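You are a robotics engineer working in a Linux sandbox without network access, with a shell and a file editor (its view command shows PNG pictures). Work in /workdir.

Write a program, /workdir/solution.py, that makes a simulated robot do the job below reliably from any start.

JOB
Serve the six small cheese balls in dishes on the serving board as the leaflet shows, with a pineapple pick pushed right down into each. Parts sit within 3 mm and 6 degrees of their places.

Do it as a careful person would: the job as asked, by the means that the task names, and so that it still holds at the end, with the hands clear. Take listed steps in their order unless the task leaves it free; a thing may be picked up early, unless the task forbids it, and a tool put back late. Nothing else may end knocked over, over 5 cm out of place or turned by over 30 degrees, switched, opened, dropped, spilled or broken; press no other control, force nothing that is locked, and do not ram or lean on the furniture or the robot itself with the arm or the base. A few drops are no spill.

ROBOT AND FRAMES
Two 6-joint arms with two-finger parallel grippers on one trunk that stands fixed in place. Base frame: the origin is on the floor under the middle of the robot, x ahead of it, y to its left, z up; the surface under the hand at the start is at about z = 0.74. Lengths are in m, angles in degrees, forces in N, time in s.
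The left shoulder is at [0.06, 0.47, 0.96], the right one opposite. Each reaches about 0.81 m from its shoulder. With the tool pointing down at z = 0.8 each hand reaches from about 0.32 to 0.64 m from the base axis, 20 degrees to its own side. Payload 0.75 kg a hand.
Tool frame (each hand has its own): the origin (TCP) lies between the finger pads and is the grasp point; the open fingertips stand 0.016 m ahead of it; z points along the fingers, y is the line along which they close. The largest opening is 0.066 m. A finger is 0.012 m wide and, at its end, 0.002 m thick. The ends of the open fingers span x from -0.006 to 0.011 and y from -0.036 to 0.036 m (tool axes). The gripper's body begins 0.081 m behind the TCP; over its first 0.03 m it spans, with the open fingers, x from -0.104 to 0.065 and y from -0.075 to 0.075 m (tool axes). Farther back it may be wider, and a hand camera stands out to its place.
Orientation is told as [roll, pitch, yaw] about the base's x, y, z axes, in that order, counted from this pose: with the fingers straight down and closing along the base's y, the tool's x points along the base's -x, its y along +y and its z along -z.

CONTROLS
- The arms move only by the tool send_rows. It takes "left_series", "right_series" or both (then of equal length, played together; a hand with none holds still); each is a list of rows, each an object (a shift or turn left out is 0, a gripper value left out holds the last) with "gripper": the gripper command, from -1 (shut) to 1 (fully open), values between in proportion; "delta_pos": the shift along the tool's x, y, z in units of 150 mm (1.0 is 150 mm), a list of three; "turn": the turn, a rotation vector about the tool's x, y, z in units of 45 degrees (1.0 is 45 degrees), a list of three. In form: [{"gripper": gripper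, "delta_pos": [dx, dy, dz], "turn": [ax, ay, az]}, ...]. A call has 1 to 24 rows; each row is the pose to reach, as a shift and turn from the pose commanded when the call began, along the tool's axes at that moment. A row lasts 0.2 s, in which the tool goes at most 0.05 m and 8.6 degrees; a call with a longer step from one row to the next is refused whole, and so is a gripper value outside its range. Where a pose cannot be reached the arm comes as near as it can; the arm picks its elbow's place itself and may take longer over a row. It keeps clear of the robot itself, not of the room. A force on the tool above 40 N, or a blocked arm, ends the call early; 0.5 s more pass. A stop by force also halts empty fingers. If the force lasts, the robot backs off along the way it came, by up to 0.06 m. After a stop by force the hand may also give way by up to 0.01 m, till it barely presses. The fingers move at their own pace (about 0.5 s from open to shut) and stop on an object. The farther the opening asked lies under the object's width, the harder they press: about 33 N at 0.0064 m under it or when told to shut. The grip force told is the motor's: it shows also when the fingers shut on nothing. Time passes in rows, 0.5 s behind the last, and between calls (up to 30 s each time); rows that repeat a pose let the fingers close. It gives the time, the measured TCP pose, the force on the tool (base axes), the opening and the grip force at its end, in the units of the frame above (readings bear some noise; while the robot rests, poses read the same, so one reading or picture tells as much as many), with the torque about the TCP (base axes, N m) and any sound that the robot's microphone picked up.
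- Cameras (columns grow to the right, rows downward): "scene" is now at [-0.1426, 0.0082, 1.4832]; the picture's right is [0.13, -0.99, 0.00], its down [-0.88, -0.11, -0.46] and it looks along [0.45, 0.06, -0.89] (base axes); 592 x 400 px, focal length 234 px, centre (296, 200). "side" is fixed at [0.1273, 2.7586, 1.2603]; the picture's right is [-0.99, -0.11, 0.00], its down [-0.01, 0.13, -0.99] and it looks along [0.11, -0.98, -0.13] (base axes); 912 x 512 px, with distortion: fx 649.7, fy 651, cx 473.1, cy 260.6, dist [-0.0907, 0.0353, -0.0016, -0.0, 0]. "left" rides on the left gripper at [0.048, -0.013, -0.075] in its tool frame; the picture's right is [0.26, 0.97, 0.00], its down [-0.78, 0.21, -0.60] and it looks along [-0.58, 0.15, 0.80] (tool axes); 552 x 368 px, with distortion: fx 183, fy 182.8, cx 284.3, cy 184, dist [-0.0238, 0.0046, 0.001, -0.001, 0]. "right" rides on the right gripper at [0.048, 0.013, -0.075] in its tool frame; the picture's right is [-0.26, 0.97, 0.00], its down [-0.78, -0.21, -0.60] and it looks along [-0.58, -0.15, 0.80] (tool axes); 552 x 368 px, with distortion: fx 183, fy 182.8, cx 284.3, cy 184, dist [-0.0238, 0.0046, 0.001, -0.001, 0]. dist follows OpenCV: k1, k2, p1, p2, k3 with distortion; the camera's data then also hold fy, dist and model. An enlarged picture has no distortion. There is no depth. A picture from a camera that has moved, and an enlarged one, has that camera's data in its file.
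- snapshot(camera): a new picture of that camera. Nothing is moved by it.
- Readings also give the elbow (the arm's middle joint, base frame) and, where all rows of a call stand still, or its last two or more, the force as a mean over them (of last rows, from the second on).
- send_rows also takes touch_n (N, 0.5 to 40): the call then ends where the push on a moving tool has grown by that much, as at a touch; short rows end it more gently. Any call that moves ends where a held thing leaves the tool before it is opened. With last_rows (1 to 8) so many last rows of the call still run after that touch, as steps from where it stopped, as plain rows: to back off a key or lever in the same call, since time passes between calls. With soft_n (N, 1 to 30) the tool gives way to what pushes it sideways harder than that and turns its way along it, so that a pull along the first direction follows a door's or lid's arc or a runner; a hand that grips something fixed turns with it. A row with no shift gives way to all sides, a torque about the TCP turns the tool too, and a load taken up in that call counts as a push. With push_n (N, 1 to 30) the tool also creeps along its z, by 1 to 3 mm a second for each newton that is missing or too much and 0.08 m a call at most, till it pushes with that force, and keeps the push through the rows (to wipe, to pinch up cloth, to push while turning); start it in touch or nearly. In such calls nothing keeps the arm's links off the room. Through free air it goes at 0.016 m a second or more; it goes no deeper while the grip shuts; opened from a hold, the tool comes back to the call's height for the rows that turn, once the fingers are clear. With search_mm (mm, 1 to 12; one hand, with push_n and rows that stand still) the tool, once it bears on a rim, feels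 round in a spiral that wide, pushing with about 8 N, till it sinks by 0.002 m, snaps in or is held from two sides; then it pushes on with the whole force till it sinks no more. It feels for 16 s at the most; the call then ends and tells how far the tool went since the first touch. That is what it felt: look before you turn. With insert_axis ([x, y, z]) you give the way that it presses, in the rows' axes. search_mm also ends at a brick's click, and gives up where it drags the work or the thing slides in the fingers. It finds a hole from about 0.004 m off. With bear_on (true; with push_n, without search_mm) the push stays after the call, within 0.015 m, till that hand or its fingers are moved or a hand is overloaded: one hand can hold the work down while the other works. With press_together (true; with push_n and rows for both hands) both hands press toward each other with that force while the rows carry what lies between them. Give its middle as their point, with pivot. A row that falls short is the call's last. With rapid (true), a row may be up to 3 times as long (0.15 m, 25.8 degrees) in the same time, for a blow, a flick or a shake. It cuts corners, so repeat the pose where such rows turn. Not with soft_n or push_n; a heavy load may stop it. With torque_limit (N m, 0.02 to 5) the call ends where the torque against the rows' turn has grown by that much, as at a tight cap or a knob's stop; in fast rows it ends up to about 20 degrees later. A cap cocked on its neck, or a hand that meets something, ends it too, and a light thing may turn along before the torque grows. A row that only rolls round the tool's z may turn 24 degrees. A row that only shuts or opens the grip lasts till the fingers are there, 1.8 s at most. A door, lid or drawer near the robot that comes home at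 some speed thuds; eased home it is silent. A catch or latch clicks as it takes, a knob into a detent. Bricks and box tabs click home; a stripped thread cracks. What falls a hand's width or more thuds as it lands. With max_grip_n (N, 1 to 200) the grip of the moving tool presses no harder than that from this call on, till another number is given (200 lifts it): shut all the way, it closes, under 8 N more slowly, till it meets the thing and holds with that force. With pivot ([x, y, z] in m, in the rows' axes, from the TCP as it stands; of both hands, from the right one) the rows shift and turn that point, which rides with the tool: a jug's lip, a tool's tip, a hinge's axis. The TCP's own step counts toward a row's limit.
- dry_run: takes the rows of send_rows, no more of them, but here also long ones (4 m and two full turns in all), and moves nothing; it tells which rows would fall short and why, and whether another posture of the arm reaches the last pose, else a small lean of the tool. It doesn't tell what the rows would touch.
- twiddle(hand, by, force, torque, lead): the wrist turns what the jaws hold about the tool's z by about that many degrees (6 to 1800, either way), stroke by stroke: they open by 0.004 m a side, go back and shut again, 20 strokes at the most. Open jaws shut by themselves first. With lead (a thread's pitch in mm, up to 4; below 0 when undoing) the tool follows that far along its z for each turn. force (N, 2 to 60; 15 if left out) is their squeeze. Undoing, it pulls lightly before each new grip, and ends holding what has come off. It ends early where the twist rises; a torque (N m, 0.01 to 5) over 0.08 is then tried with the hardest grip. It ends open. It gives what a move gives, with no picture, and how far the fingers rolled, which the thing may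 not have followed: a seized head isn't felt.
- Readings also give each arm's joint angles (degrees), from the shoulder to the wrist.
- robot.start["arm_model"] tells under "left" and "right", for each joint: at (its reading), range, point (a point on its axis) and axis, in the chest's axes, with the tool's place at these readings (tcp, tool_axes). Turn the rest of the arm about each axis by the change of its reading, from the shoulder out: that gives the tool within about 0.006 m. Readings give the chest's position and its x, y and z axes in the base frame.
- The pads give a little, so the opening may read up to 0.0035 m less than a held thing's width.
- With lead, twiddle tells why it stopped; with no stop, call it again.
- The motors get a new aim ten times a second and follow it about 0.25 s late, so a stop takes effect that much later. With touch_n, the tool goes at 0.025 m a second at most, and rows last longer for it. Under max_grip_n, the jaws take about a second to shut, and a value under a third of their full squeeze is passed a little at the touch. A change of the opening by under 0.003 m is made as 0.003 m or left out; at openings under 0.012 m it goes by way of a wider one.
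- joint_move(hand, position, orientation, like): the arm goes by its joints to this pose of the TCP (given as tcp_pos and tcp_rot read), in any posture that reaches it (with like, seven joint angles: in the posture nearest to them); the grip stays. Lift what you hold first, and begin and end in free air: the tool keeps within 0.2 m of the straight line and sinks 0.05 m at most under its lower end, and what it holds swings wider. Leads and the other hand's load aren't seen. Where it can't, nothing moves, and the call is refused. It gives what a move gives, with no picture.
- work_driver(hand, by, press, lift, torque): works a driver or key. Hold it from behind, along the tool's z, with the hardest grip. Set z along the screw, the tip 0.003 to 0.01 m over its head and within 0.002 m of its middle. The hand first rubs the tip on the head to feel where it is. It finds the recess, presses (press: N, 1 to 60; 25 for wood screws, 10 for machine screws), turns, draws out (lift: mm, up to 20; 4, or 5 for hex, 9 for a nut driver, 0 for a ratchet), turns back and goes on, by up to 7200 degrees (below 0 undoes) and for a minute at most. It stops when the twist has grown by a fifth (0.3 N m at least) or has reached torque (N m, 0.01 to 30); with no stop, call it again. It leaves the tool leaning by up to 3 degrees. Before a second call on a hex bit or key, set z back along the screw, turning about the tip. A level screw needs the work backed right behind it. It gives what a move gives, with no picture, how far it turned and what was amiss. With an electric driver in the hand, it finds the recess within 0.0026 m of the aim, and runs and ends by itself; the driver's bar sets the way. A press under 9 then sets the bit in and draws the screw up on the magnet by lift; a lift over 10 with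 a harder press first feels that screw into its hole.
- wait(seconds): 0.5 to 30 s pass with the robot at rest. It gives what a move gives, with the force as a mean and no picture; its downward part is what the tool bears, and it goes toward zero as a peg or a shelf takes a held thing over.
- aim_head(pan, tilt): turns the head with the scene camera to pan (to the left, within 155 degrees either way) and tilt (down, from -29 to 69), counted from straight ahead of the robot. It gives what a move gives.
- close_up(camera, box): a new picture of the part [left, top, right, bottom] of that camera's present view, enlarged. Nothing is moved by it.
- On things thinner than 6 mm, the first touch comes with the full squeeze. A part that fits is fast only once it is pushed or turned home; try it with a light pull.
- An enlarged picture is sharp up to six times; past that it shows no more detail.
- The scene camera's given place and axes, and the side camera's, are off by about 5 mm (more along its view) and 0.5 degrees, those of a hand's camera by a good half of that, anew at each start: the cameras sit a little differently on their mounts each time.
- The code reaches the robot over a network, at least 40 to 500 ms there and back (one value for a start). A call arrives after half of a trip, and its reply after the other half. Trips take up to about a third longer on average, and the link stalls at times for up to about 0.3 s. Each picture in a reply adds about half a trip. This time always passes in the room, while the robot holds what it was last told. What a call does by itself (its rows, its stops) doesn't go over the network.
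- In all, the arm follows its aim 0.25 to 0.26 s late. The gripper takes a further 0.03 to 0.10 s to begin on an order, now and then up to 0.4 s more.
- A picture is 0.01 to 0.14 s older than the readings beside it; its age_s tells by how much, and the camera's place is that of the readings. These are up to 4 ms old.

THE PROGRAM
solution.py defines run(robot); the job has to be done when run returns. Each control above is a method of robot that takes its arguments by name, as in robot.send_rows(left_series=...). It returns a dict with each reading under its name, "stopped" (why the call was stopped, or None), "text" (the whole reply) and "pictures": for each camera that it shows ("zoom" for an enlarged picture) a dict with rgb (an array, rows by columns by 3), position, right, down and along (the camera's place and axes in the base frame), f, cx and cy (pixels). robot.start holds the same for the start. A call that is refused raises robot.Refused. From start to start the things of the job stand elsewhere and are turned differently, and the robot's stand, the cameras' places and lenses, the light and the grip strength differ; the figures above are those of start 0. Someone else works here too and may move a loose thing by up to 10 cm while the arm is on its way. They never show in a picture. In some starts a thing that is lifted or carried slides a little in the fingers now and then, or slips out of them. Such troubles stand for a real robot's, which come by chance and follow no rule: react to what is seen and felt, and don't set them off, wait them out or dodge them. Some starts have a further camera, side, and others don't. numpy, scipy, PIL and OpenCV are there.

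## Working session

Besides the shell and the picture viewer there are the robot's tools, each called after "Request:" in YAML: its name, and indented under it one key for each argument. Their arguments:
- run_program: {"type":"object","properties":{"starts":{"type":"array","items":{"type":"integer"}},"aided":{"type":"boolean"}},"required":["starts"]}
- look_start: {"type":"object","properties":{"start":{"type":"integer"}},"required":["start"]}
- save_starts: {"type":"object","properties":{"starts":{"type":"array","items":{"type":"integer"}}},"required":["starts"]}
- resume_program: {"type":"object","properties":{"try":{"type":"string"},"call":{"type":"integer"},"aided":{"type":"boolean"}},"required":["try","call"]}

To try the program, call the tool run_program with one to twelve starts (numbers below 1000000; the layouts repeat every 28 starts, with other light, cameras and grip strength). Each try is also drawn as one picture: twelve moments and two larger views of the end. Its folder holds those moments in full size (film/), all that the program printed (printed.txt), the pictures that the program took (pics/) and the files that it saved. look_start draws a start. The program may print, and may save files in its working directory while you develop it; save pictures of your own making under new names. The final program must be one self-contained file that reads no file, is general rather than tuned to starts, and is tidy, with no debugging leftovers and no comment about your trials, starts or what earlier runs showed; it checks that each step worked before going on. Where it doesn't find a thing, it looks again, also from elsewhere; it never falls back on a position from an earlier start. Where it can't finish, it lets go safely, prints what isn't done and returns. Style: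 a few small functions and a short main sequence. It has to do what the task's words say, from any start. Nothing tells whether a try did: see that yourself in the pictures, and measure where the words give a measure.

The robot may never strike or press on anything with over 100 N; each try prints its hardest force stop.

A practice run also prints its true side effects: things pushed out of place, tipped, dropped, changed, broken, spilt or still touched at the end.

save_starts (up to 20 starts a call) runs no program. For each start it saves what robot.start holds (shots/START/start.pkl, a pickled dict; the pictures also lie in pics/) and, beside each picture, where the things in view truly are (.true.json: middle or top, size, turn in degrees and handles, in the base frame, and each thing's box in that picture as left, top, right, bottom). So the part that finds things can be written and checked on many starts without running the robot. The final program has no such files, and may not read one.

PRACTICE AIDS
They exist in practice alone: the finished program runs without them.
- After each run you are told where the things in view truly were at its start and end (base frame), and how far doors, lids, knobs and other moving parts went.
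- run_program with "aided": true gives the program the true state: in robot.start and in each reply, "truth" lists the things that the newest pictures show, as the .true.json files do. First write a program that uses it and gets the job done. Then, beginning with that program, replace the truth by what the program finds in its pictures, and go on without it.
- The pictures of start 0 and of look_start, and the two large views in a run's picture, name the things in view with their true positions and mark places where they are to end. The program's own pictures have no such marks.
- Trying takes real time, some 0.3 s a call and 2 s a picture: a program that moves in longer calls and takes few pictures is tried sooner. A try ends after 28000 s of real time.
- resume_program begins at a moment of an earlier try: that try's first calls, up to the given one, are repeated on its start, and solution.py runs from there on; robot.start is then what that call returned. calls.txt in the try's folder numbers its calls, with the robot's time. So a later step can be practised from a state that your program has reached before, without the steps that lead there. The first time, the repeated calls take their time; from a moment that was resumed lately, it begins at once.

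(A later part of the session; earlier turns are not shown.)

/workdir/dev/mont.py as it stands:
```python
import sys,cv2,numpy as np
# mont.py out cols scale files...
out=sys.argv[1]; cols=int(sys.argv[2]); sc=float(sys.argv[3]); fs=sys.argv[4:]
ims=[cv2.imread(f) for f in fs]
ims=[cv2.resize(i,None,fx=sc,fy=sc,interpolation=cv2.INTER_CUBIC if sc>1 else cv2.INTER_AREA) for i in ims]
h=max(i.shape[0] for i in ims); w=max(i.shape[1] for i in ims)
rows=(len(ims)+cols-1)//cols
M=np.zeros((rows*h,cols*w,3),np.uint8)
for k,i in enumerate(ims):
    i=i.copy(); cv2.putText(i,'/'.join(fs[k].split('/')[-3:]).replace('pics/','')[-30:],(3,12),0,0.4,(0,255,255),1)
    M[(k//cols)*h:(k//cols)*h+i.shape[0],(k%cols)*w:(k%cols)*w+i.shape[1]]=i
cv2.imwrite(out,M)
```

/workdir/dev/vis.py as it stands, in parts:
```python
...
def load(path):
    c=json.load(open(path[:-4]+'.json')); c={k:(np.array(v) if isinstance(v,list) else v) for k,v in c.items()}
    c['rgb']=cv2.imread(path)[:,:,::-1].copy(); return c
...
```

View /workdir/runs/014_start2/film.png

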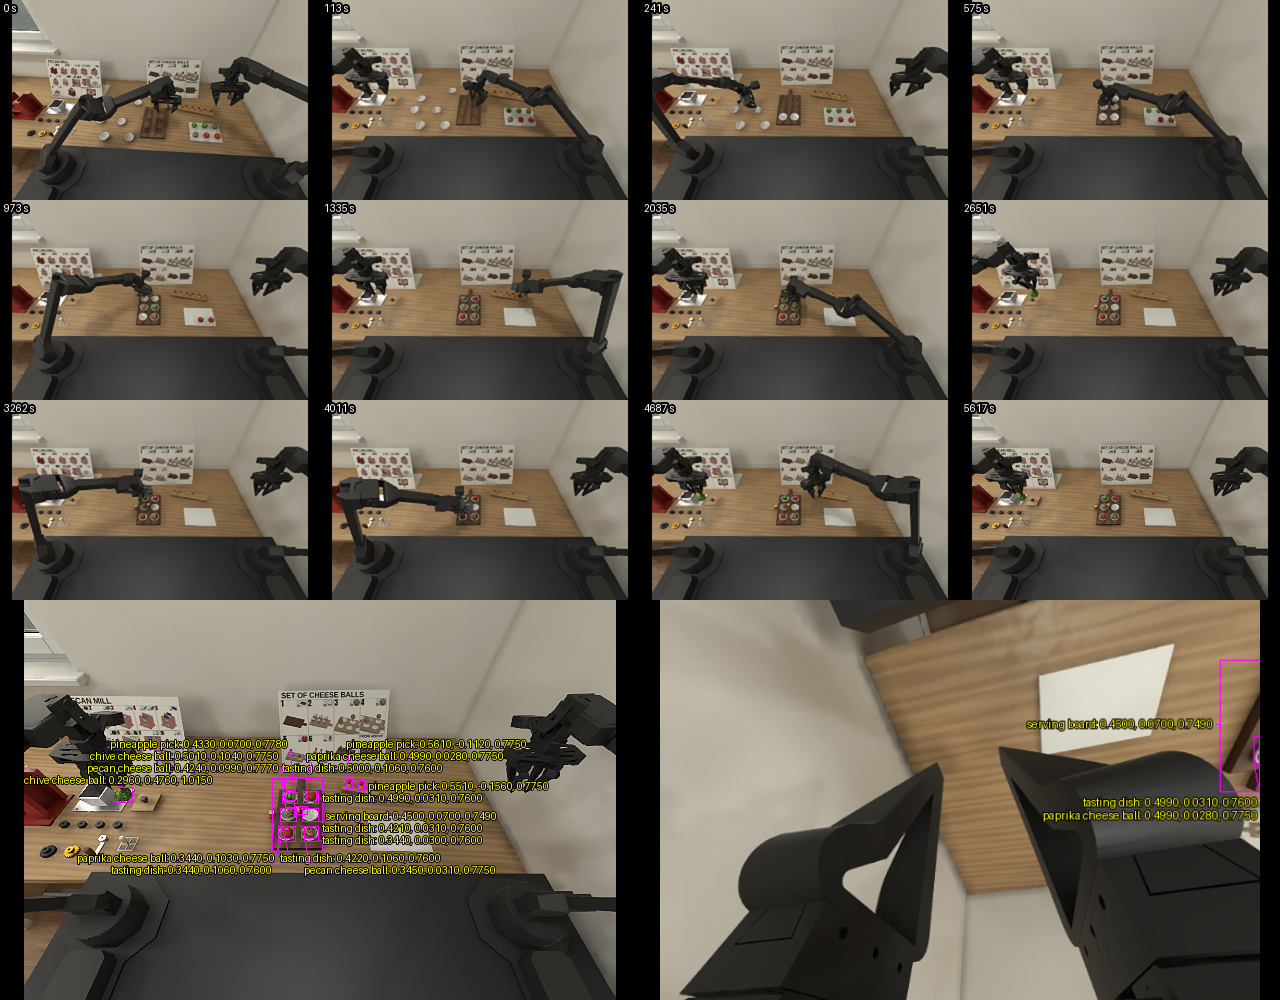

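```bash
cd /workdir; sed -n 151,330p runs/014_start2/out.txt | cut -c1-170
```

```text
[298 532s 579s] choose right pecan ball [ 325.8 -197.3  760. ] lean 30 seat 3 goal 3
   302 grip 53.0 -> 53.0 at [ 325.8 -193.7  816.6] q [  30.  -62.  112.   48.   40. -111.]
   303 coat q0.81 d[-1.6  0.5  1. ] turn[0. 0. 0.] | true [ 327. -200.  760.] err [-2.7  3.2  1. ] tilt 0 yaw -91.0
   303 coat+ q0.78 d[ 0.  0. -0.] turn[ 0.4  0.1 -0. ] | true [ 327. -200.  760.] err [-2.7  3.2  1. ] tilt 0 yaw -91.0
   304 go x1 miss [ 0.5 -0.3 -0. ]
   308 go x4 miss [ 0.3 -0.1  0.2]
   309 grip 1.0 -> 35.0 at [ 324.  -194.4  756.8] q [  30.  -53.  112.   58.   34. -124.]
   318 go x5 miss [-0.9 -0.1 -0.3]
   319 board q0.77 d[0.3 0.3 0.2] turn[ 0.1  0.1 -0.3] | true [420.  70. 758.] err [0.2 3.8 0.2] tilt 0 yaw 0.0
   321 coat+ q0.56 d[-0.3 -0.7  0.5] turn[-3.2  2.  -0. ] | true [421. 108. 811.] err [-1.4  3.1  2. ] tilt 1 yaw -138.0
   321 rim q0.94 d[-0.6 -2.   1.6] turn[ 0.6 -0.4 -0. ] | true [422. 107. 769.] err [-2.1  2.8  1.9] tilt 0 yaw 78.0
   323 go x2 miss [ 0.3 -0.4 -0.3]
   326 go x3 miss [ 1.1  1.1 -0.6]
   327 grip 43.0 -> 43.2 at [423.1 115.  773.7] q [ 58. -17.  34.   1.  42.   1.]
   329 rim q0.92 d[-0.4 -1.4  1.7] turn[0.1 0.1 0. ] | true [421. 107. 769.] err [-0.9  3.4  2. ] tilt 0 yaw 78.0
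   329 coat+ q0.58 d[-0.1  1.1 -0. ] turn[0. 0. 0.] | true [421. 108. 773.] err [-0.9  3.5  2. ] tilt 0 yaw -137.0
[329 593s 644s] check misfit 0.36 [1, 1, 1, 2, 1, 1]
[329 593s 644s] choose right pecan ball [ 394.3 -334.7  760. ] lean 20 seat 0 goal 0
   335 grip 53.0 -> 53.2 at [ 395.7 -333.5  815.7] q [ 12. -68. 116.  33.  32. -85.]
   336 coat q0.92 d[ 0.5 -0.8  0.7] turn[0. 0. 0.] | true [ 396. -338.  760.] err [-1.2  2.5  0.7] tilt 0 yaw -91.0
   336 coat+ q0.90 d[-0.   0.  -0.1] turn[ 0.7 -0.5  0. ] | true [ 396. -338.  760.] err [-1.2  2.5  0.6] tilt 0 yaw -91.0
   338 go x2 miss [ 0.4 -0.4  0.1]
   340 go x2 miss [ 0.7 -0.1  0.3]
   341 grip 1.0 -> 35.2 at [ 395.4 -334.3  755.9] q [ 12. -57. 117.  44.  24. -98.]
   347 board q0.71 d[-1.  -1.3  1.1] turn[0.1 0.1 0.1] | true [420.  70. 758.] err [-0.8  2.5  1.1] tilt 0 yaw 0.0
   354 go x7 miss [-1.5 -2.  -3. ]
   355 coat+ q0.72 d[-1.2 -0.8  1. ] turn[ 1.  -2.2  0. ] | true [339.  29. 809.] err [-0.9  3.1  2.5] tilt 1 yaw -133.0
   355 rim q0.90 d[ 0.1 -0.2  0.6] turn[ 0.6 -1.2 -0. ] | true [343.  32. 769.] err [-1.9  2.6  1.8] tilt 0 yaw -129.0
   357 go x2 miss [0.5 0.5 0.3]
   358 go x1 miss [-0.  -0.4  0. ]
   359 grip 43.0 -> 42.5 at [343.7  35.4 771.5] q [ 65. -33.  62. -14.  44.  45.]
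   361 rim q0.94 d[0.3 0.6 0.4] turn[ 0.6 -1.  -0. ] | true [343.  32. 769.] err [-1.7  3.4  1.5] tilt 0 yaw -128.0
   361 coat+ q0.78 d[-0.2 -0.9 -0. ] turn[0. 0. 0.] | true [342.  31. 773.] err [-0.9  3.5  1.5] tilt 0 yaw -133.0
[361 647s 707s] check misfit 0.32 [2, 1, 1, 2, 1, 1]
[361 647s 707s] choose right chive ball [ 397.8 -198.9  760. ] lean 20 seat 2 goal 5
   365 grip 53.0 -> 53.2 at [ 399.9 -198.3  816.3] q [ 46. -59. 102. -24.  33.  67.]
   366 coat q0.79 d[ 0.8 -1.2  0.7] turn[0. 0. 0.] | true [ 399. -202.  760.] err [-0.4  1.9  0.7] tilt 0 yaw -91.0
   366 coat+ q0.76 d[-0.1  0.   0. ] turn[ 0.4 -0.6 -0. ] | true [ 399. -202.  760.] err [-0.5  1.9  0.7] tilt 0 yaw -91.0
   367 go x1 miss [-0.1  0.2 -0.7]
   370 go x3 miss [-0.7 -0.1 -0.1]
   371 grip 1.0 -> 36.5 at [ 399.9 -199.   756.8] q [ 46. -51. 103. -33.  25.  76.]
   375 board q0.75 d[0.7 0.4 0.7] turn[0.1 0.2 0.1] | true [420.  70. 758.] err [-0.1  2.8  0.7] tilt 0 yaw 0.0
   379 go x4 miss [-0.1 -0.1  0.3]
   380 coat+ q0.57 d[ 1.1  0.8 -0.2] turn[-3.5  2.6 -0. ] | true [420.  31. 813.] err [0.3 5.3 0.2] tilt 2 yaw -36.0
   382 coat+ q0.60 d[ 0.5  0.6 -0.3] turn[-3.6  2.6  0. ] | true [419.  30. 813.] err [1.3 6.3 0.3] tilt 4 yaw -36.0
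   382 rim q0.93 d[0.2 0.  1.2] turn[ 1.1 -0.8  0. ] | true [421.  32. 769.] err [-1.1  2.9  1.9] tilt 0 yaw 11.0
   389 go x7 miss [ 0.4  0.5 -0.2]
   392 go x3 miss [-0.2 -0.4  0.6]
   393 grip 43.0 -> 43.5 at [418.7  34.7 772.6] q [ 54. -30.  58.   3.  35.  -1.]
[394 703s 776s] choose left chive ball [419.8  34.8 773. ] lean 20 seat 2 goal 2
   402 grip 43.0 -> 42.3 at [420.1  30.8 827.8] q [-49. -41.  65.  -3.  47.   2.]
   403 coat q0.55 d[-1.  -5.9 -5.5] turn[0. 0. 0.] | true [419.  30. 773.] err [-0.2 -1.1 -5.5] tilt 0 yaw -35.0
   403 coat+ q0.59 d[1.8 1.6 2.5] turn[-0.4 -0.2 -0. ] | true [419.  30. 773.] err [ 1.6  0.5 -3. ] tilt 0 yaw -35.0
   410 go x7 miss [-0.7  0.4 -0.7]
   414 go x4 miss [-0.1 -3.2  3.6]
chive ball: the hand does not get there
   415 grip 49.0 -> 49.0 at [421.2  25.7 771.4] q [-49. -35.  67.  -5.  38.   3.]
[420 759s 826s] find_board (array([420.3,  73.5, 758. ]), np.float64(-0.2), 0.92)
[422 759s 831s] survey pecan(493,652,760,0) chive(420,35,773,0) papri(322,-333,760,0) papri(323,-265,760,0) chive(395,-266,760,0)
[422 759s 831s] choose left chive ball [420.2  35.5 773. ] lean 25 seat 5 goal 5
   426 grip 43.0 -> 43.0 at [420.6  33.8 828.4] q [-53. -42.  70.  12.  42. -32.]
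   427 coat q0.58 d[-2.7 -2.4  2.9] turn[0. 0. 0.] | true [419.  29. 773.] err [-1.6  4.1  2.9] tilt 0 yaw -31.0
   427 coat+ q0.61 d[-0.2  0.2  0.3] turn[-0.8  0.7  0. ] | true [419.  29. 773.] err [-1.8  4.3  3.2] tilt 0 yaw -31.0
   434 go x7 miss [-1.4  0.9 -0.2]
   438 go x4 miss [-1.5 -0.3 -0.4]
   439 grip 1.0 -> 36.5 at [417.9  33.2 773.4] q [-53. -37.  73.  15.  34. -35.]
   443 board q0.67 d[-0.9 -0.6 -0.3] turn[ 0.   0.  -0.1] | true [420.  70. 758.] err [-0.7  2.9 -0.3] tilt 0 yaw 0.0
   445 coat+ q0.66 d[ 0.7 -0.9 -1.4] turn[-3.6 -2.5 -0. ] | true [500. 107. 812.] err [-1.   3.2  1.2] tilt 0 yaw -60.0
   445 rim q0.93 d[0.2 0.9 1.7] turn[-1.4 -1.1  0. ] | true [499. 107. 769.] err [-1.3  4.4  1.4] tilt 0 yaw -20.0
   450 go x5 miss [-0.1  0.2 -0. ]
   453 go x3 miss [0.8 0.3 1. ]
   454 grip 43.0 -> 43.5 at [498.6 111.8 775.2] q [-35. -37.  72. -21.  34.  39.]
   456 rim q0.93 d[0.2 0.8 1.7] turn[-1.4 -1.1 -0. ] | true [499. 107. 769.] err [-1.3  4.3  1.4] tilt 0 yaw -20.0
   456 coat+ q0.71 d[ 1.9 -0.3  0. ] turn[0. 0. 0.] | true [500. 108. 773.] err [-0.3  2.9  1.4] tilt 0 yaw -61.0
[456 820s 891s] check misfit 0.73 [2, 1, 1, 2, 1, 1]
[456 820s 891s] choose left chive ball [497.5 110.5 773. ] lean 25 seat 2 goal 2
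   458 grip 43.0 -> 43.5 at [499.3 107.5 831.1] q [-36. -43.  71. -12.  39.  20.]
   459 coat q0.69 d[2.6 0.6 1.2] turn[0. 0. 0.] | true [500. 108. 773.] err [0.2 3.1 1.2] tilt 0 yaw -61.0
   459 coat+ q0.68 d[-0.  -0.1 -0.2] turn[-0.6 -0.5  0. ] | true [500. 108. 773.] err [0.1 3.  0.9] tilt 0 yaw -61.0
   462 go x3 miss [ 0.5 -0.1 -0.2]
   466 go x4 miss [-0.4 -0.3  1.2]
   467 grip 1.0 -> 35.5 at [502.5 109.3 772.8] q [-36. -37.  72. -15.  31.  23.]
   471 board q0.72 d[ 1.4  1.  -0. ] turn[0.1 0.  0.1] | true [420.  70. 758.] err [ 0.7  3.9 -0. ] tilt 0 yaw 0.0
   473 coat+ q0.75 d[0.2 0.1 1.2] turn[-1.8 -3.3  0. ] | true [420.  31. 813.] err [-0.1  3.6  2.1] tilt 1 yaw -45.0
   473 rim q0.93 d[-1.8 -0.5  1.9] turn[-0.7 -0.9  0. ] | true [420.  31. 769.] err [-1.2  4.3  1.8] tilt 0 yaw 18.0
   476 go x3 miss [-0.1 -0.2  0.6]
   479 go x3 miss [-0.5 -0.1 -0.8]
   480 grip 43.0 -> 43.2 at [421.6  33.9 772.7] q [-53. -37.  73.  15.  33. -35.]
   482 rim q0.93 d[-1.5 -0.1  1.6] turn[-0.8 -1.7  0. ] | true [421.  32. 769.] err [-1.9  3.8  1.5] tilt 0 yaw 18.0
   482 coat+ q0.66 d[ 0.7 -0.   0. ] turn[0. 0. 0.] | true [420.  32. 773.] err [-0.2  3.7  1.6] tilt 0 yaw -45.0
[482 860s 946s] check misfit 0.28 [2, 1, 2, 2, 1, 1]
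[482 860s 946s] choose right chive ball [ 395.8 -266.9  760. ] lean 25 seat 1 goal 5
   490 grip 53.0 -> 53.5 at [ 396.5 -268.1  813.6] q [ 43. -62. 108. -36.  39. 101.]
   491 coat q0.81 d[ 0.1 -2.3  1. ] turn[0. 0. 0.] | true [ 398. -270.  760.] err [-2.1  0.8  1. ] tilt 0 yaw -91.0
   491 coat+ q0.77 d[-0.  -0.  -0.1] turn[-0.1 -0.7  0. ] | true [ 398. -270.  760.] err [-2.1  0.8  0.9] tilt 0 yaw -91.0
   496 go x5 miss [ 0.2  0.3 -0.6]
   497 go x1 miss [ 0.4  0.3 -0.4]
   498 grip 1.0 -> 35.7 at [ 398.9 -269.6  756.2] q [ 43. -52. 109. -45.  32. 112.]
   504 board q0.73 d[-1.2  0.2  0.5] turn[ 0.1  0.  -0. ] | true [420.  70. 758.] err [-0.4  4.1  0.5] tilt 0 yaw 0.0
   506 coat+ q0.76 d[0.2 0.1 0.1] turn[ 3.1 -0.8  0. ] | true [344. 107. 811.] err [-1.3  5.1  2.1] tilt 2 yaw 12.0
   506 rim q0.93 d[-0.  -1.4  1.2] turn[ 0.5 -0.3  0. ] | true [343. 107. 769.] err [-1.3  4.   1.7] tilt 0 yaw -75.0
   513 go x7 miss [-1.  -1.4 -2.6]
   516 go x3 miss [0.5 0.9 1.5]
   517 grip 43.0 -> 42.8 at [342.8 114.9 773.5] q [ 63. -23.  43.   7.  44. -14.]
[518 929s 1021s] choose left chive ball [341.7 112.5 773. ] lean 20 seat 5 goal 5
   525 grip 43.0 -> 43.2 at [342.4 111.4 828.7] q [-54. -58.  97.  11.  35. -32.]
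   526 coat q0.66 d[-2.1  4.6  1.4] turn[0. 0. 0.] | true [343. 107. 773.] err [-3.4 10.   1.4] tilt 0 yaw 12.0
   526 coat+ q0.56 d[-0.6 -0.   1.1] turn[ 0.3 -0.2 -0. ] | true [343. 107. 773.] err [-4.  10.   2.4] tilt 0 yaw 12.0
   529 go x3 miss [ 0.  -0.4 -0. ]
   533 go x4 miss [-0.1 -0.5  0.3]
   534 grip 1.0 -> 36.2 at [339.9 116.2 772.3] q [-53. -51.  99.  14.  26. -36.]
   538 board q0.69 d[ 0.2 -0.1 -0.1] turn[0.1 0.  0. ] | true [420.  70. 758.] err [-0.2  4.  -0.1] tilt 0 yaw 0.0
   540 coat+ q0.75 d[ 3.9 -2.  -0.1] turn[ 4.1  7.1 -0. ] | true [504. 105. 812.] err [-1.7  4.1  2.4] tilt 0 yaw 13.0
   543 coat+ q0.71 d[ 0.9 -0.3 -0.5] turn[ 0.2  0.5 -0. ] | true [500. 107. 811.] err [-0.3  3.8  1.9] tilt 7 yaw 14.0
   543 rim q0.94 d[-0.5 -0.1  1.9] turn[-0.8 -1.4 -0. ] | true [499. 107. 769.] err [-1.6  4.6  1.7] tilt 0 yaw -22.0
   550 go x7 miss [ 0.3 -0.1  0.5]
   553 go x3 miss [ 0.8 -0.3 -0. ]
   554 grip 43.0 -> 43.2 at [495.3 113.7 773.5] q [-40. -39.  77.   8.  26. -20.]
   556 rim q0.93 d[-0.3  2.2  1.6] turn[-1.  -1.6  0. ] | true [499. 109. 769.] err [-1.3  4.9  1.4] tilt 0 yaw -22.0
   556 coat+ q0.66 d[ 2.2 -2.2  0. ] turn[0. 0. 0.] | true [500. 108. 773.] err [-0.2  3.7  1.4] tilt 0 yaw 14.0
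[556 996s 1102s] check misfit 1.02 [2, 1, 2, 2, 1, 1]
[556 996s 1102s] choose left chive ball [497.9 111.7 773. ] lean 25 seat 5 goal 5
   558 grip 43.0 -> 43.2 at [500.3 110.7 827.8] q [-40. -43.  72.   5.  38. -16.]
   559 coat q0.52 d[-1.7 -3.5 -2.8] turn[0. 0. 0.] | true [500. 108. 773.] err [-3.8  0.2 -2.8] tilt 0 yaw 14.0
   559 coat+ q0.36 d[2.5 1.2 2.9] turn[ 0.2 -0.   0. ] | true [500. 108. 773.] err [-1.3  1.4  0.2] tilt 0 yaw 14.0
   565 go x6 miss [ 0.1  0.2 -0.4]
   569 go x4 miss [ 0.6 -0.5  1.5]
   570 grip 1.0 -> 36.2 at [499.1 105.  771.9] q [-40. -37.  72.   7.  31. -19.]
   574 board q0.63 d[-0.1  1.2  0.3] turn[-0.1  0.  -0.1] | true [420.  70. 758.] err [-0.4  5.2  0.3] tilt 0 yaw 0.0
   576 coat+ q0.65 d[-1.1  0.7  3.6] turn[0.9 4.6 0. ] | true [495. 109. 817.] err [0.7 5.  1.2] tilt 1 yaw 34.0
   578 coat+ q0.71 d[-0.3  0.1  0.1] turn[ 0.4  1.9 -0. ] | true [496. 108. 810.] err [1.2 4.4 1.6] tilt 5 yaw 35.0
   578 rim q0.94 d[-1.1  1.5  1.4] turn[-0.4 -1.5 -0. ] | true [499. 110. 769.] err [-2.3  4.2  1.6] tilt 0 yaw -20.0
   581 go x3 miss [ 0.2 -0.7 -0.2]
   583 go x2 miss [-0.4  0.5  0.2]
   584 grip 43.0 -> 42.5 at [501.4 112.9 772.6] q [-44. -36.  73.  30.  34. -60.]
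   586 rim q0.92 d[-1.1  1.1  1.7] turn[-0.1  0.3 -0. ] | true [498. 109. 769.] err [-1.2  4.8  1.9] tilt 0 yaw -19.0
   586 coat+ q0.62 d[ 0.  -0.6  0. ] turn[0. 0. 0.] | true [497. 108. 773.] err [-0.1  5.3  1.9] tilt 0 yaw 28.0
[586 1040s 1153s] check misfit 0.38 [2, 1, 2, 2, 1, 2]
[586 1040s 1153s] choose right paprika ball [ 324.  -265.2  760. ] lean 25 seat 4 goal 4
   594 grip 53.0 -> 52.7 at [ 327.7 -263.5  816.8] q [ 52. -71. 123. -42.  32. 100.]
   595 coat q0.96 d[-0.2 -1.1  1.6] turn[0. 0. 0.] | true [ 326. -268.  760.] err [-2.2  1.7  1.6] tilt 0 yaw -91.0
   595 coat+ q0.95 d[-0.  0. -0.] turn[-0.2 -0.6  0. ] | true [ 326. -268.  760.] err [-2.3  1.7  1.5] tilt 0 yaw -91.0
   597 go x2 miss [ 0.4 -0.7  0.1]
   601 go x4 miss [-1.2  0.8 -0.4]
   602 grip 1.0 -> 35.5 at [ 324.7 -267.6  755.8] q [ 52. -60. 124. -59.  24. 120.]
   610 board q0.51 d[ 0.9 -2.1  0.9] turn[ 0.1 -0.  -0.2] | true [420.  70. 758.] err [0.5 3.1 0.9] tilt 0 yaw 0.0
   617 go x7 miss [-0.9 -1.2 -2. ]
   618 coat+ q0.85 d[-0.1 -0.5 -0.4] turn[ 2.  -1.7  0. ] | true [497.  30. 809.] err [-0.3  3.2  2. ] tilt 1 yaw -25.0
   618 rim q0.92 d[-0.7 -0.1  0.8] turn[ 1.1 -0.9 -0. ] | true [499.  32. 769.] err [-1.6  2.3  1.7] tilt 0 yaw -145.0
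   624 go x6 miss [ 0.   0.8 -0.1]
   626 go x2 miss [ 0.   0.1 -0.3]
   627 grip 43.0 -> 43.2 at [499.3  35.7 772.9] q [ 49. -19.  37.   1.  44.   0.]
   629 rim q0.93 d[-1.   0.3  0.5] turn[ 1.3 -1.1 -0. ] | true [498.  32. 769.] err [-0.8  2.6  1.4] tilt 0 yaw -145.0
   629 coat+ q0.86 d[0.  0.8 0.1] turn[0. 0. 0.] | true [497.  32. 773.] err [0.2 3.5 1.5] tilt 0 yaw -25.0
[629 1115s 1236s] check misfit 0.49 [2, 1, 2, 2, 2, 2]
[629 1115s 1236s] choose right paprika ball [ 322.1 -333.   760. ] lean 20 seat 1 goal 1
   634 grip 53.0 -> 53.2 at [ 322.3 -332.6  816.3] q [ 41. -75. 127. -32.  35. 101.]
   635 coat q0.97 d[ 0.1 -2.   0.9] turn[0. 0. 0.] | true [ 324. -336.  760.] err [-1.8  1.   0.9] tilt 0 yaw -91.0
   635 coat+ q0.96 d[-0.  0.  0.] turn[-0.4 -0.6  0. ] | true [ 324. -336.  760.] err [-1.8  1.   0.9] tilt 0 yaw -91.0
   637 go x2 miss [-0.5  0.7  0.6]
   641 go x4 miss [0.9 1.  0.3]
   642 grip 1.0 -> 35.7 at [ 323.8 -335.2  755.9] q [ 41. -63. 128. -47.  24. 118.]
   649 go x5 miss [-0.3 -2.7 -7.2]
   652 board q0.64 d[-1.1  1.3 -0.4] turn[0.1 0.  0.3] | true [420.  70. 758.] err [-0.6  4.4 -0.4] tilt 0 yaw 0.0
   654 coat+ q0.74 d[ 0.4  0.2 -1. ] turn[ 1.9 -1.1  0. ] | true [341. 109. 810.] err [-0.9  4.6  1.2] tilt 5 yaw 7.0
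   654 rim q0.91 d[ 0.1 -1.1  1.6] turn[ 0.4 -0.5  0. ] | true [343. 108. 769.] err [-1.4  3.6  1.3] tilt 0 yaw -77.0
   657 go x3 miss [0.3 0.5 0.2]
   660 go x3 miss [0.  0.7 0. ]
   661 grip 43.0 -> 42.8 at [342.1 113.9 772.2] q [ 64. -19.  35.   2.  53.  -0.]
   663 rim q0.94 d[-0.5 -0.8  1.7] turn[ 0.3 -0.2  0. ] | true [342. 108. 769.] err [-1.   3.9  1.4] tilt 0 yaw -77.0
   663 coat+ q0.88 d[-2.2  1.8  0. ] turn[0. 0. 0.] | true [340. 109. 773.] err [-1.1  4.7  1.4] tilt 0 yaw 6.0
[663 1174s 1304s] check misfit 0.96 [2, 1, 2, 2, 2, 2]
[663 1174s 1304s] choose right paprika ball [341.6 112.7 773. ] lean 20 seat 1 goal 1
   665 grip 43.0 -> 42.8 at [342.9 114.8 831. ] q [ 64. -25.  34.   2.  58.   0.]
   666 coat q0.92 d[-2.5  1.6  1.1] turn[0. 0. 0.] | true [340. 109. 773.] err [-0.9  5.3  1.1] tilt 0 yaw 6.0
   666 coat+ q0.91 d[-0.   0.  -0.1] turn[ 0.7 -0.8 -0. ] | true [340. 109. 773.] err [-1.   5.3  1. ] tilt 0 yaw 6.0
   668 go x2 miss [-0.5  0.3  1. ]
   672 go x4 miss [-1.5  0.7  0.3]
   673 grip 1.0 -> 35.5 at [337.4 117.2 771.9] q [ 65. -20.  36.   2.  51.   1.]
   STOPPED 675 time: 1192.1 | left_tcp_pos: [0.2992, 0.4702, 1.0463] | left_tcp_rot: [0.1, 0.8, 0.0] | left_wrist_force: [0.4, -0.1, 0.6] | left_mean force: [0.13, 0.24, 
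```

```bash
cd /workdir; sed -n 330,470p runs/014_start2/out.txt | cut -c1-170; python3 - <<'E'
import pickle
log=pickle.load(open('/workdir/runs/014_start2/log.pkl','rb'))
print(log[674][2]['text']); print(log[674][2]['stopped'])
print(set(str(l[2].get('stopped')) for l in log))
E
```

```text
   STOPPED 675 time: 1192.1 | left_tcp_pos: [0.2992, 0.4702, 1.0463] | left_tcp_rot: [0.1, 0.8, 0.0] | left_wrist_force: [0.4, -0.1, 0.6] | left_mean force: [0.13, 0.24, 
paprika ball: stopped in row 6 (right hand): the held thing left the tool; the commanded pose is now the measured one
   676 grip 27.3 -> 27.2 at [342.9 116.2 827. ] q [ 64. -24.  34.   2.  58.   0.]
[681 1206s 1344s] find_board (array([419.5,  73.7, 758. ]), np.float64(-0.2), 0.82)
[683 1206s 1350s] survey papri(341,111,773,0) pecan(493,652,760,0)
[683 1206s 1350s] choose right paprika ball [341.6 112.  773. ] lean 25 seat 1 goal 1
   687 grip 43.0 -> 43.2 at [342.7 116.  828.2] q [ 67. -27.  40. -11.  52.  29.]
   688 coat q0.87 d[ 2.5 -2.3  2.2] turn[0. 0. 0.] | true [345. 105. 773.] err [-0.9  4.6  2.2] tilt 0 yaw 0.0
   688 coat+ q0.87 d[ 0.1  0.  -0.2] turn[ 0.6 -0.7 -0. ] | true [345. 105. 773.] err [-0.8  4.7  2. ] tilt 0 yaw 0.0
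   691 go x3 miss [-0.1 -0.2 -0.1]
   695 go x4 miss [ 2.1  0.2 -0.2]
   696 grip 1.0 -> 36.2 at [346.8 110.4 773.1] q [ 67. -23.  44. -12.  44.  31.]
   699 board q0.55 d[-0.3  0.7  0.6] turn[ 0.1 -0.   0.1] | true [420.  70. 758.] err [-0.8  4.3  0.6] tilt 0 yaw 0.0
   701 coat+ q0.79 d[-0.4 -1.8 -0.8] turn[ 3.8 -1.3  0. ] | true [342. 106. 811.] err [-1.3  4.9  2.3] tilt 4 yaw 35.0
   701 rim q0.92 d[ 0.3 -0.8  1.2] turn[ 0.5 -0.3  0. ] | true [343. 108. 769.] err [-1.3  3.7  1.9] tilt 0 yaw -91.0
   704 go x3 miss [-0.   0.5  0.4]
   707 go x3 miss [1.5 3.  4.1]
paprika ball: the hand does not get there
[712 1268s 1426s] find_board (array([419.8,  73.7, 758. ]), np.float64(-0.2), 0.86)
[714 1268s 1434s] survey pecan(493,652,760,0)
[714 1268s 1434s] choose right paprika ball [ 3.4 -0.1 -2.7] lean 25 seat 1 goal 1
   717 board q0.59 d[-0.3  0.3 -0.3] turn[0.1 0.2 0.1] | true [420.  70. 758.] err [-0.5  4.  -0.3] tilt 0 yaw 0.0
   719 coat+ q0.78 d[-0.5 -0.3 -2.2] turn[ 0.8 -1.2  0. ] | true [340. 108. 809.] err [-0.2  3.8  1.6] tilt 4 yaw 8.0
   719 rim q0.91 d[-0.1 -1.   1.6] turn[ 0.5 -0.7  0. ] | true [343. 108. 769.] err [-1.4  3.3  1.6] tilt 0 yaw -91.0
   722 go x3 miss [-0.2 -0.1 -0.1]
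   725 go x3 miss [ 0.9  0.3 -0.1]
   726 grip 43.0 -> 42.8 at [345.1 114.5 774.3] q [ 67. -22.  43. -11.  45.  30.]
   728 rim q0.93 d[ 0.2 -0.9  1.5] turn[ 1.1 -1.2  0. ] | true [343. 108. 769.] err [-1.2  3.4  1.4] tilt 0 yaw -91.0
   728 coat+ q0.87 d[0.9 1.1 0.1] turn[0. 0. 0.] | true [343. 108. 773.] err [-0.3  4.5  1.6] tilt 0 yaw 8.0
[728 1300s 1467s] check misfit 0.47 [2, 2, 2, 2, 2, 2]
[733 1313s 1482s] find_board (array([419.7,  73.7, 758. ]), np.float64(-0.2), 0.83)
[735 1313s 1489s] survey pick(520,-286,768,-14) pick(511,-330,768,-15) pick(529,-242,768,-15) pick(538,-198,768,-11) pick(547,-154,768,-12) pick(557,-110,768,-11)
[735 1313s 1489s] choose right pick [ 520.1 -286.8  768. ] lean 35 seat 4 goal 4
   738 grip 30.0 -> 29.7 at [ 522.6 -287.9  825. ] q [ 32. -54.  97. -51.  30.  89.]
   739 cherry q0.82 d[-2.6 -1.2  4.3] turn[0. 0. 0.] | true [ 540.  -202.   767.5] err [-22.5 -85.9   4.8] tilt 0 yaw -101.0
   739 cherry+ q0.65 d[ 1.3 -0.4 -0.5] turn[-0.5 -2.3  2.5] | true [ 540.  -202.   767.5] err [-21.2 -86.3   4.3] tilt 0 yaw -101.0
   746 go x7 miss [ 0.9 -1.   0.4]
   750 go x4 miss [-0.9 -0.5 -0.9]
   751 grip 1.0 -> 17.7 at [ 521.3 -288.9  768.8] q [ 31. -47.  98. -65.  24. 102.]
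   758 board q0.59 d[0.  1.  0.2] turn[-0.  -0.   0.1] | true [420.  70. 758.] err [-0.3  4.7  0.2] tilt 0 yaw 0.0
   762 cherry+ q0.40 d[ 0.   2.2 -3. ] turn[0.  0.1 0. ] | true [ 558.  -113.   767.5] err [-60.5 153.3  67.7] tilt 0 yaw -102.0
   762 rim q0.93 d[-1.1 -1.5  1.3] turn[1.3 0.1 0. ] | true [498.  32. 769.] err [-1.5  3.   1.5] tilt 0 yaw -145.0
   762 coat+ q0.86 d[-0.9  1.3  0. ] turn[0. 0. 0.] | true [497.  32. 773.] err [-1.4  4.3  1.6] tilt 0 yaw -25.0
   769 go x7 miss [2.1 1.4 4.3]
pick: the hand does not get there
[774 1396s 1583s] find_board (array([419.5,  73.9, 758. ]), np.float64(-0.1), 0.83)
[776 1396s 1593s] survey pick(510,-330,768,-14) pick(529,-242,768,-13) pick(547,-154,768,-12) pick(538,-198,768,-12) pick(556,-109,768,-12)
[776 1396s 1593s] choose right pick [ 0.3  0.  -0.1] lean 35 seat 3 goal 5
   780 board q0.62 d[-0.2  1.2  0. ] turn[-0.   0.  -0.2] | true [420.  70. 758.] err [-0.7  5.   0. ] tilt 0 yaw 0.0
   784 go x4 miss [ 0.2  0.  -0.5]
   785 cherry+ q0.46 d[ 0.4 -0.  -2. ] turn[ 3.3 -0.3 -0. ] | true [ 558.  -113.   767.5] err [-138.5  227.    69.3] tilt 0 yaw -102.0
   787 cherry+ q0.46 d[ 0.1  0.6 -0.4] turn[-0.1 -0.3  0. ] | true [ 558.  -113.   767.5] err [-138.3  229.    71.1] tilt 0 yaw -102.0
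   787 rim q0.93 d[ 0.3 -2.1  1.8] turn[ 0.6 -0.  -0. ] | true [421. 107. 769.] err [-1.2  3.9  1.8] tilt 0 yaw 78.0
   787 coat+ q0.72 d[0.  1.8 0. ] turn[0. 0. 0.] | true [421. 108. 773.] err [-1.2  4.7  1.8] tilt 0 yaw -137.0
   794 go x7 miss [-0.  -0.2 -0.1]
   796 go x1 miss [ 0.7 -0.7 -0.2]
   797 grip 25.0 -> 24.8 at [419.5 111.  798.9] q [ 52. -16.  28.  25.  53. -46.]
[798 1442s 1656s] choose left pick [419.5 113.  799. ] lean 20 seat 3 goal 3
   806 grip 30.0 -> 30.0 at [420.  114.5 855. ] q [-49. -50.  76.  16.  54. -59.]
   807 cherry q0.05 d[-16.5 -11.5  -5.2] turn[0. 0. 0.] | true [ 558.  -113.   767.5] err [-155.   214.5   26.3] tilt 0 yaw -102.0
   807 cherry+ q-0.07 d[-1.4  0.1 -0.9] turn[-0.  -0.2 25.5] | true [ 558.  -113.   767.5] err [-156.4  214.6   25.4] tilt 0 yaw -102.0
pick: the pick is not where it was seen
   808 grip 37.0 -> 37.0 at [419.5 114.5 854.4] q [-50. -50.  76.  16.  54. -59.]
[813 1476s 1688s] find_board (array([419.5,  73.8, 758. ]), np.float64(-0.1), 0.82)
[844 1566s 1777s] survey pick(510,-330,768,-14) pick(529,-242,768,-13) pick(547,-154,768,-14) pick(538,-198,768,-12) pick(556,-109,768,-13)
[844 1566s 1777s] choose right pick [ 538.1 -198.1  768. ] lean 20 seat 2 goal 5
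   847 grip 30.0 -> 29.7 at [ 539.  -197.7  822.3] q [ 35. -41.  68. -17.  49.  59.]
   848 cherry q0.84 d[-1.7 -1.7  4.6] turn[0. 0. 0.] | true [ 540.  -201.   767.5] err [-3.6  1.2  5.1] tilt 0 yaw -101.0
   848 cherry+ q0.69 d[ 1.2 -0.4 -0.6] turn[-0.7 -2.5  0.2] | true [ 540.  -201.   767.5] err [-2.4  0.8  4.5] tilt 0 yaw -101.0
   851 go x3 miss [ 0.1 -0.6  0.2]
   855 go x4 miss [-0.   0.3 -0.9]
   856 grip 1.0 -> 17.7 at [ 538.7 -199.5  769. ] q [ 35. -36.  70. -20.  42.  61.]
   STOPPED 857 time: 1591.5 | left_tcp_pos: [0.2993, 0.47, 1.0461] | left_tcp_rot: [0.0, 1.1, 0.2] | left_wrist_force: [5.0, -0.7, 3.2] | left_mean force: [2.58, 0.09, 0.
pick: stopped in row 7 (right hand): the held thing left the tool; the commanded pose is now the measured one
   858 grip 9.0 -> 9.0 at [ 541.8 -198.6  802.6] q [ 35. -40.  69. -19.  46.  60.]
[863 1604s 1814s] find_board (array([419.5,  73.9, 758. ]), np.float64(-0.1), 0.82)
[897 1698s 1909s] survey pick(529,-241,768,-13) pick(511,-329,768,-15) pick(548,-153,768,-8) pick(558,-109,768,-1) pick(539,-196,768,0)
[897 1698s 1909s] choose right pick [ 539.8 -196.3  768. ] lean 20 seat 0 goal 5
   901 grip 30.0 -> 30.0 at [ 537.6 -194.2  821.4] q [ 23. -38.  62.  22.  58. -75.]
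   902 cherry q0.84 d[-1.5 -3.5  5.6] turn[0. 0. 0.] | true [ 541.  -199.   767.5] err [-2.7 -0.8  6.1] tilt 0 yaw -85.0
   902 cherry+ q0.49 d[ 0.2  0.5 -0.3] turn[ 1.1 -0.4  0.9] | true [ 541.  -199.   767.5] err [-2.5 -0.3  5.8] tilt 0 yaw -85.0
   909 go x7 miss [ 0.1 -0.3 -0.7]
   913 go x4 miss [ 1.4 -0.3 -0.2]
   914 grip 1.0 -> 17.5 at [ 539.9 -197.1  770.3] q [ 23. -33.  62.  24.  53. -80.]
   919 board q0.63 d[-0.6  0.8  0.1] turn[0.  0.  0.3] | true [420.  70. 758.] err [-1.1  4.7  0.1] tilt 0 yaw 0.0
   922 cherry+ q0.44 d[-0.   0.5 -2.6] turn[6.6 0.  0. ] | true [343.   34.  833.5] err [-1.7  3.3  4. ] tilt 0 yaw -90.0
   924 cherry+ q0.46 d[ 0.1  0.2 -0.3] turn[-0.3  0.1  0. ] | true [342.   35.  836.5] err [-2.9  3.5  2.7] tilt 6 yaw -90.0
   924 rim q0.98 d[-0.4 -0.4  1.1] turn[ 0.8 -0.1 -0. ] | true [343.  32. 769.] err [-2.3  4.   1.2] tilt 0 yaw -128.0
   924 coat+ q0.74 d[-1.1 -0.6 -0. ] turn[0. 0. 0.] | true [342.  31. 773.] err [-2.4  4.4  1.2] tilt 0 yaw -133.0
   931 go x7 miss [-0.7  0.1 -1.9]
   935 go x3 miss [1.3 2.2 3.6]
   936 grip 25.0 -> 24.5 at [342.   38.7 799.5] q [ 58. -33.  55.  10.  54. -36.]
[937 1770s 1997s] choose left pick [341.1  36.4 799. ] lean 20 seat 4 goal 4
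   945 grip 30.0 -> 30.0 at [342.2  35.1 855.4] q [-51. -50.  76. -19.  50.  48.]
   946 cherry q0.83 d[0.2 3.4 7.2] turn[0. 0. 0.] | true [344.   33.  798.5] err [-2.8  6.8  7.7] tilt 0 yaw -91.0
   946 cherry+ q0.46 d[-0.1 -0.6 -0.6] turn[-0.7  0.2  3.4] | true [344.   33.  798.5] err [-2.8  6.2  7.1] tilt 0 yaw -91.0
   953 go x7 miss [ 0.6  1.3 -0.9]
   957 go x4 miss [ 1.9 -1.3  3.8]
pick: the hand does not get there
   958 grip 37.0 -> 37.0 at [342.7  36.6 804.6] q [-51. -46.  80. -22.  40.  48.]
[963 1823s 2043s] find_board (array([419.7,  73.6, 758. ]), np.float64(-0.2), 0.8)
[992 1910s 2134s] survey pick(341,35,799,0) pick(511,-329,768,-16) pick(550,-153,768,-7) pick(531,-241,768,-13) pick(560,-109,768,-11)
[992 1910s 2134s] choose left pick [341.5  36.  799. ] lean 30 seat 3 goal 3
   998 grip 30.0 -> 30.0 at [341.9  36.  855. ] q [-66. -47.  75.  30.  56. -83.]
   999 cherry q0.72 d[-3.6  1.2  7.9] turn[0. 0. 0.] | true [344.   33.  798.5] err [-6.1  4.2  8.4] tilt 0 yaw -91.0
   999 cherry+ q0.36 d[-0.1 -0.2  0.2] turn[-0.6 -0.2  3.5] | true [344.   33.  798.5] err [-6.2  4.   8.6] tilt 0 yaw -91.0
   1001 go x2 miss [ 0.5  0.4 -0. ]
   1005 go x4 miss [-0.  -0.7 -1.1]
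   1006 grip 1.0 -> 17.5 at [339.7  36.6 802.3] q [-67. -41.  75.  33.  53. -92.]
   1011 board q0.66 d[0.  1.1 0. ] turn[ 0.   0.1 -0.2] | true [420.  70. 758.] err [-0.3  4.7  0. ] tilt 0 yaw 0.0
   1014 cherry+ q0.28 d[ 3.  -0.1 -3.3] turn[ 0.5 -6.2  0. ] | true [426.  108.  831.5] err [-3.2  4.9  5.5] tilt 1 yaw -89.0
   1016 cherry+ q0.36 d[ 1.6 -0.1 -1.6] turn[ 0.3  0.2 -0. ] | true [424.  106.  835.5] err [-2.1  5.1  3.2] tilt 6 yaw -90.0
   1016 rim q0.95 d[-0.3 -0.8  1.7] turn[-0.2 -0.6 -0. ] | true [421. 107. 769.] err [-1.4  4.9  1.7] tilt 0 yaw 78.0
   1016 coat+ q0.78 d[ 1.5  1.4 -0. ] turn[0. 0. 0.] | true [422. 108. 773.] err [-0.9  5.3  1.7] tilt 0 yaw -135.0
   1020 go x4 miss [ 0.4 -0.3  0.2]
   1024 go x3 miss [0.9 0.5 2.8]
   1025 grip 25.0 -> 24.5 at [418.6 113.2 802.5] q [-51. -46.  82.  25.  43. -69.]
   1027 rim q0.94 d[-0.1 -1.   1.8] turn[-0.4 -0.4 -0. ] | true [422. 107. 769.] err [-2.1  4.7  1.9] tilt 0 yaw 78.0
   1027 coat+ q0.63 d[-1.   2.7 -0. ] turn[0. 0. 0.] | true [419. 110. 773.] err [-0.1  4.5  1.9] tilt 0 yaw -132.0
   1027 cherry+ q0.62 d[-0.2 -0.1  0.2] turn[-0.6 -2.4 -0.7] | true [419.  110.  798.5] err [-0.4  4.4  2.6] tilt 0 yaw -90.0
[1027 1974s 2223s] check misfit 0.98 [2, 2, 2, 2, 2, 2]
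[1027 1974s 2223s] choose right pick [ 511.8 -329.1  768. ] lean 20 seat 2 goal 2
   1035 grip 30.0 -> 30.5 at [ 512.6 -327.2  823.8] q [ 10. -52.  87.  25.  47. -78.]
   1036 cherry q0.84 d[-1.5 -4.9  6.6] turn[0. 0. 0.] | true [ 551.  -156.   767.5] err [ -40.7 -178.     7.1] tilt 0 yaw -102.0
   1036 cherry+ q0.48 d[0.2 0.4 0. ] turn[ 1.3 -0.6  0.1] | true [ 551.  -156.   767.5] err [ -40.5 -177.6    7.1] tilt 0 yaw -102.0
   1037 go x1 miss [ 0.5 -0.2 -0. ]
   1040 go x3 miss [ 0.   0.5 -0.2]
   1041 grip 1.0 -> 17.5 at [ 511.2 -331.3  771. ] q [  9. -46.  89.  29.  39. -84.]
   1046 board q0.60 d[ 0.4 -2.   0.3] turn[0.  0.  0.3] | true [420.  70. 758.] err [0.1 2.7 0.3] tilt 0 yaw 0.0
   1048 cherry+ q0.48 d[ 1.8  0.1 -3.5] turn[-0.3 -6.7  0. ] | true [419.  110.  798.5] err [  2.6 -75.7  38.9] tilt 0 yaw -90.0
   1053 go x5 miss [0.5 0.3 1.5]
   1054 cherry+ q0.49 d[ 0.4 -0.1 -0.7] turn[-0.3  0.3 -0. ] | true [419.  110.  798.5] err [  1.8 -75.   41.5] tilt 0 yaw -90.0
   1054 rim q0.97 d[ 0.3 -0.3  1.1] turn[ 0.2 -0.3 -0. ] | true [421.  32. 769.] err [-0.6  2.5  1.4] tilt 0 yaw 18.0
   1054 coat+ q0.65 d[ 0.2  0.  -0. ] turn[0. 0. 0.] | true [420.  32. 773.] err [0.5 2.5 1.4] tilt 0 yaw -45.0
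   1061 go x7 miss [-1.1 -1.1 -1.5]
   TEXT 1065 heard: snap
   1065 go x3 miss [ 0.6 -0.1  1.5]
   1066 grip 25.0 -> 24.5 at [420.8  35.  805.5] q [ 58. -15.  19. -10.  78.  60.]
   1068 rim q0.94 d[1.1 1.  1. ] turn[ 0.1 -0.3 -0. ] | true [420.  31. 769.] err [1.2 4.7 1.3] tilt 0 yaw 18.0
   1068 coat+ q0.46 d[-4.4 -4.2 -0. ] turn[0. 0. 0.] | true [417.  31. 773.] err [-0.2  0.6  1.3] tilt 0 yaw -43.0
   1068 cherry+ q-0.14 d[-0.1  0.5 -8.2] turn[-2.5  0.2 -2.3] | true [419.  110.  798.5] err [ -2.3 -77.9  -6.4] tilt 0 yaw -90.0
time: 1192.1
left_tcp_pos: [0.2992, 0.4702, 1.0463]
left_tcp_rot: [0.1, 0.8, 0.0]
left_wrist_force: [0.4, -0.1, 0.6]
left_mean force: [0.13, 0.24, 0.13]
left_ft_torque: [0.01, 0.0, -0.01]
left_grip_width: 0.043
left_grip_force: 0.1
left_joint angles: [0.0, -22.1, 0.0, 114.8, -0.1, 88.1, -0.1]
left_elbow: [0.0019, 0.47, 1.26]
right_tcp_pos: [0.339, 0.1177, 0.8467]
right_tcp_rot: [1.7, -22.2, 63.0]
right_wrist_force: [-1.0, -2.3, 0.4]
right_mean force: [1.5, 2.85, -6.65]
right_ft_torque: [0.01, -0.15, 0.03]
right_grip_width: 0.0203
right_grip_force: 0.0
right_joint angles: [64.2, 54.9, 0.0, 45.2, 1.5, 57.8, 0.3]
right_elbow: [0.182, -0.2181, 1.084]
right joints allow a turn about the tool's z of: [170.0, -170.0]
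chest position: [0.0001, 0.0001, 0.96]
chest axes: [[1.0, 0.0, 0.0], [0.0, 1.0, 0.0], [0.0, 0.0, 1.0]]
head pan, tilt: [0.0, 50.1]
stopped in row 6 (right hand): the held thing left the tool; the commanded pose is now the measured one
stopped in row 6 (right hand): the held thing left the tool; the commanded pose is now the measured one
{'None', 'stopped in row 7 (right hand): the held thing left the tool; the commanded pose is now the measured one', 'stopped in row 6 (right hand): the held thing left the tool; the commanded pose is now the measured one', 'stopped in row 9 (left hand): the held thing left the tool; the commanded pose is now the measured one'}
```

```bash
cd /workdir; R=runs/014_start2/fits; python3 dev/mont.py pics/m.png 3 1 $R/0739.jpg $R/0762.jpg $R/0785.jpg $R/0787.jpg $R/0807.jpg $R/0902.jpg $R/0924.jpg $R/0946.jpg $R/1027.jpg $R/1048.jpg $R/1054.jpg $R/1068.jpg
```

```text
(no output)
```

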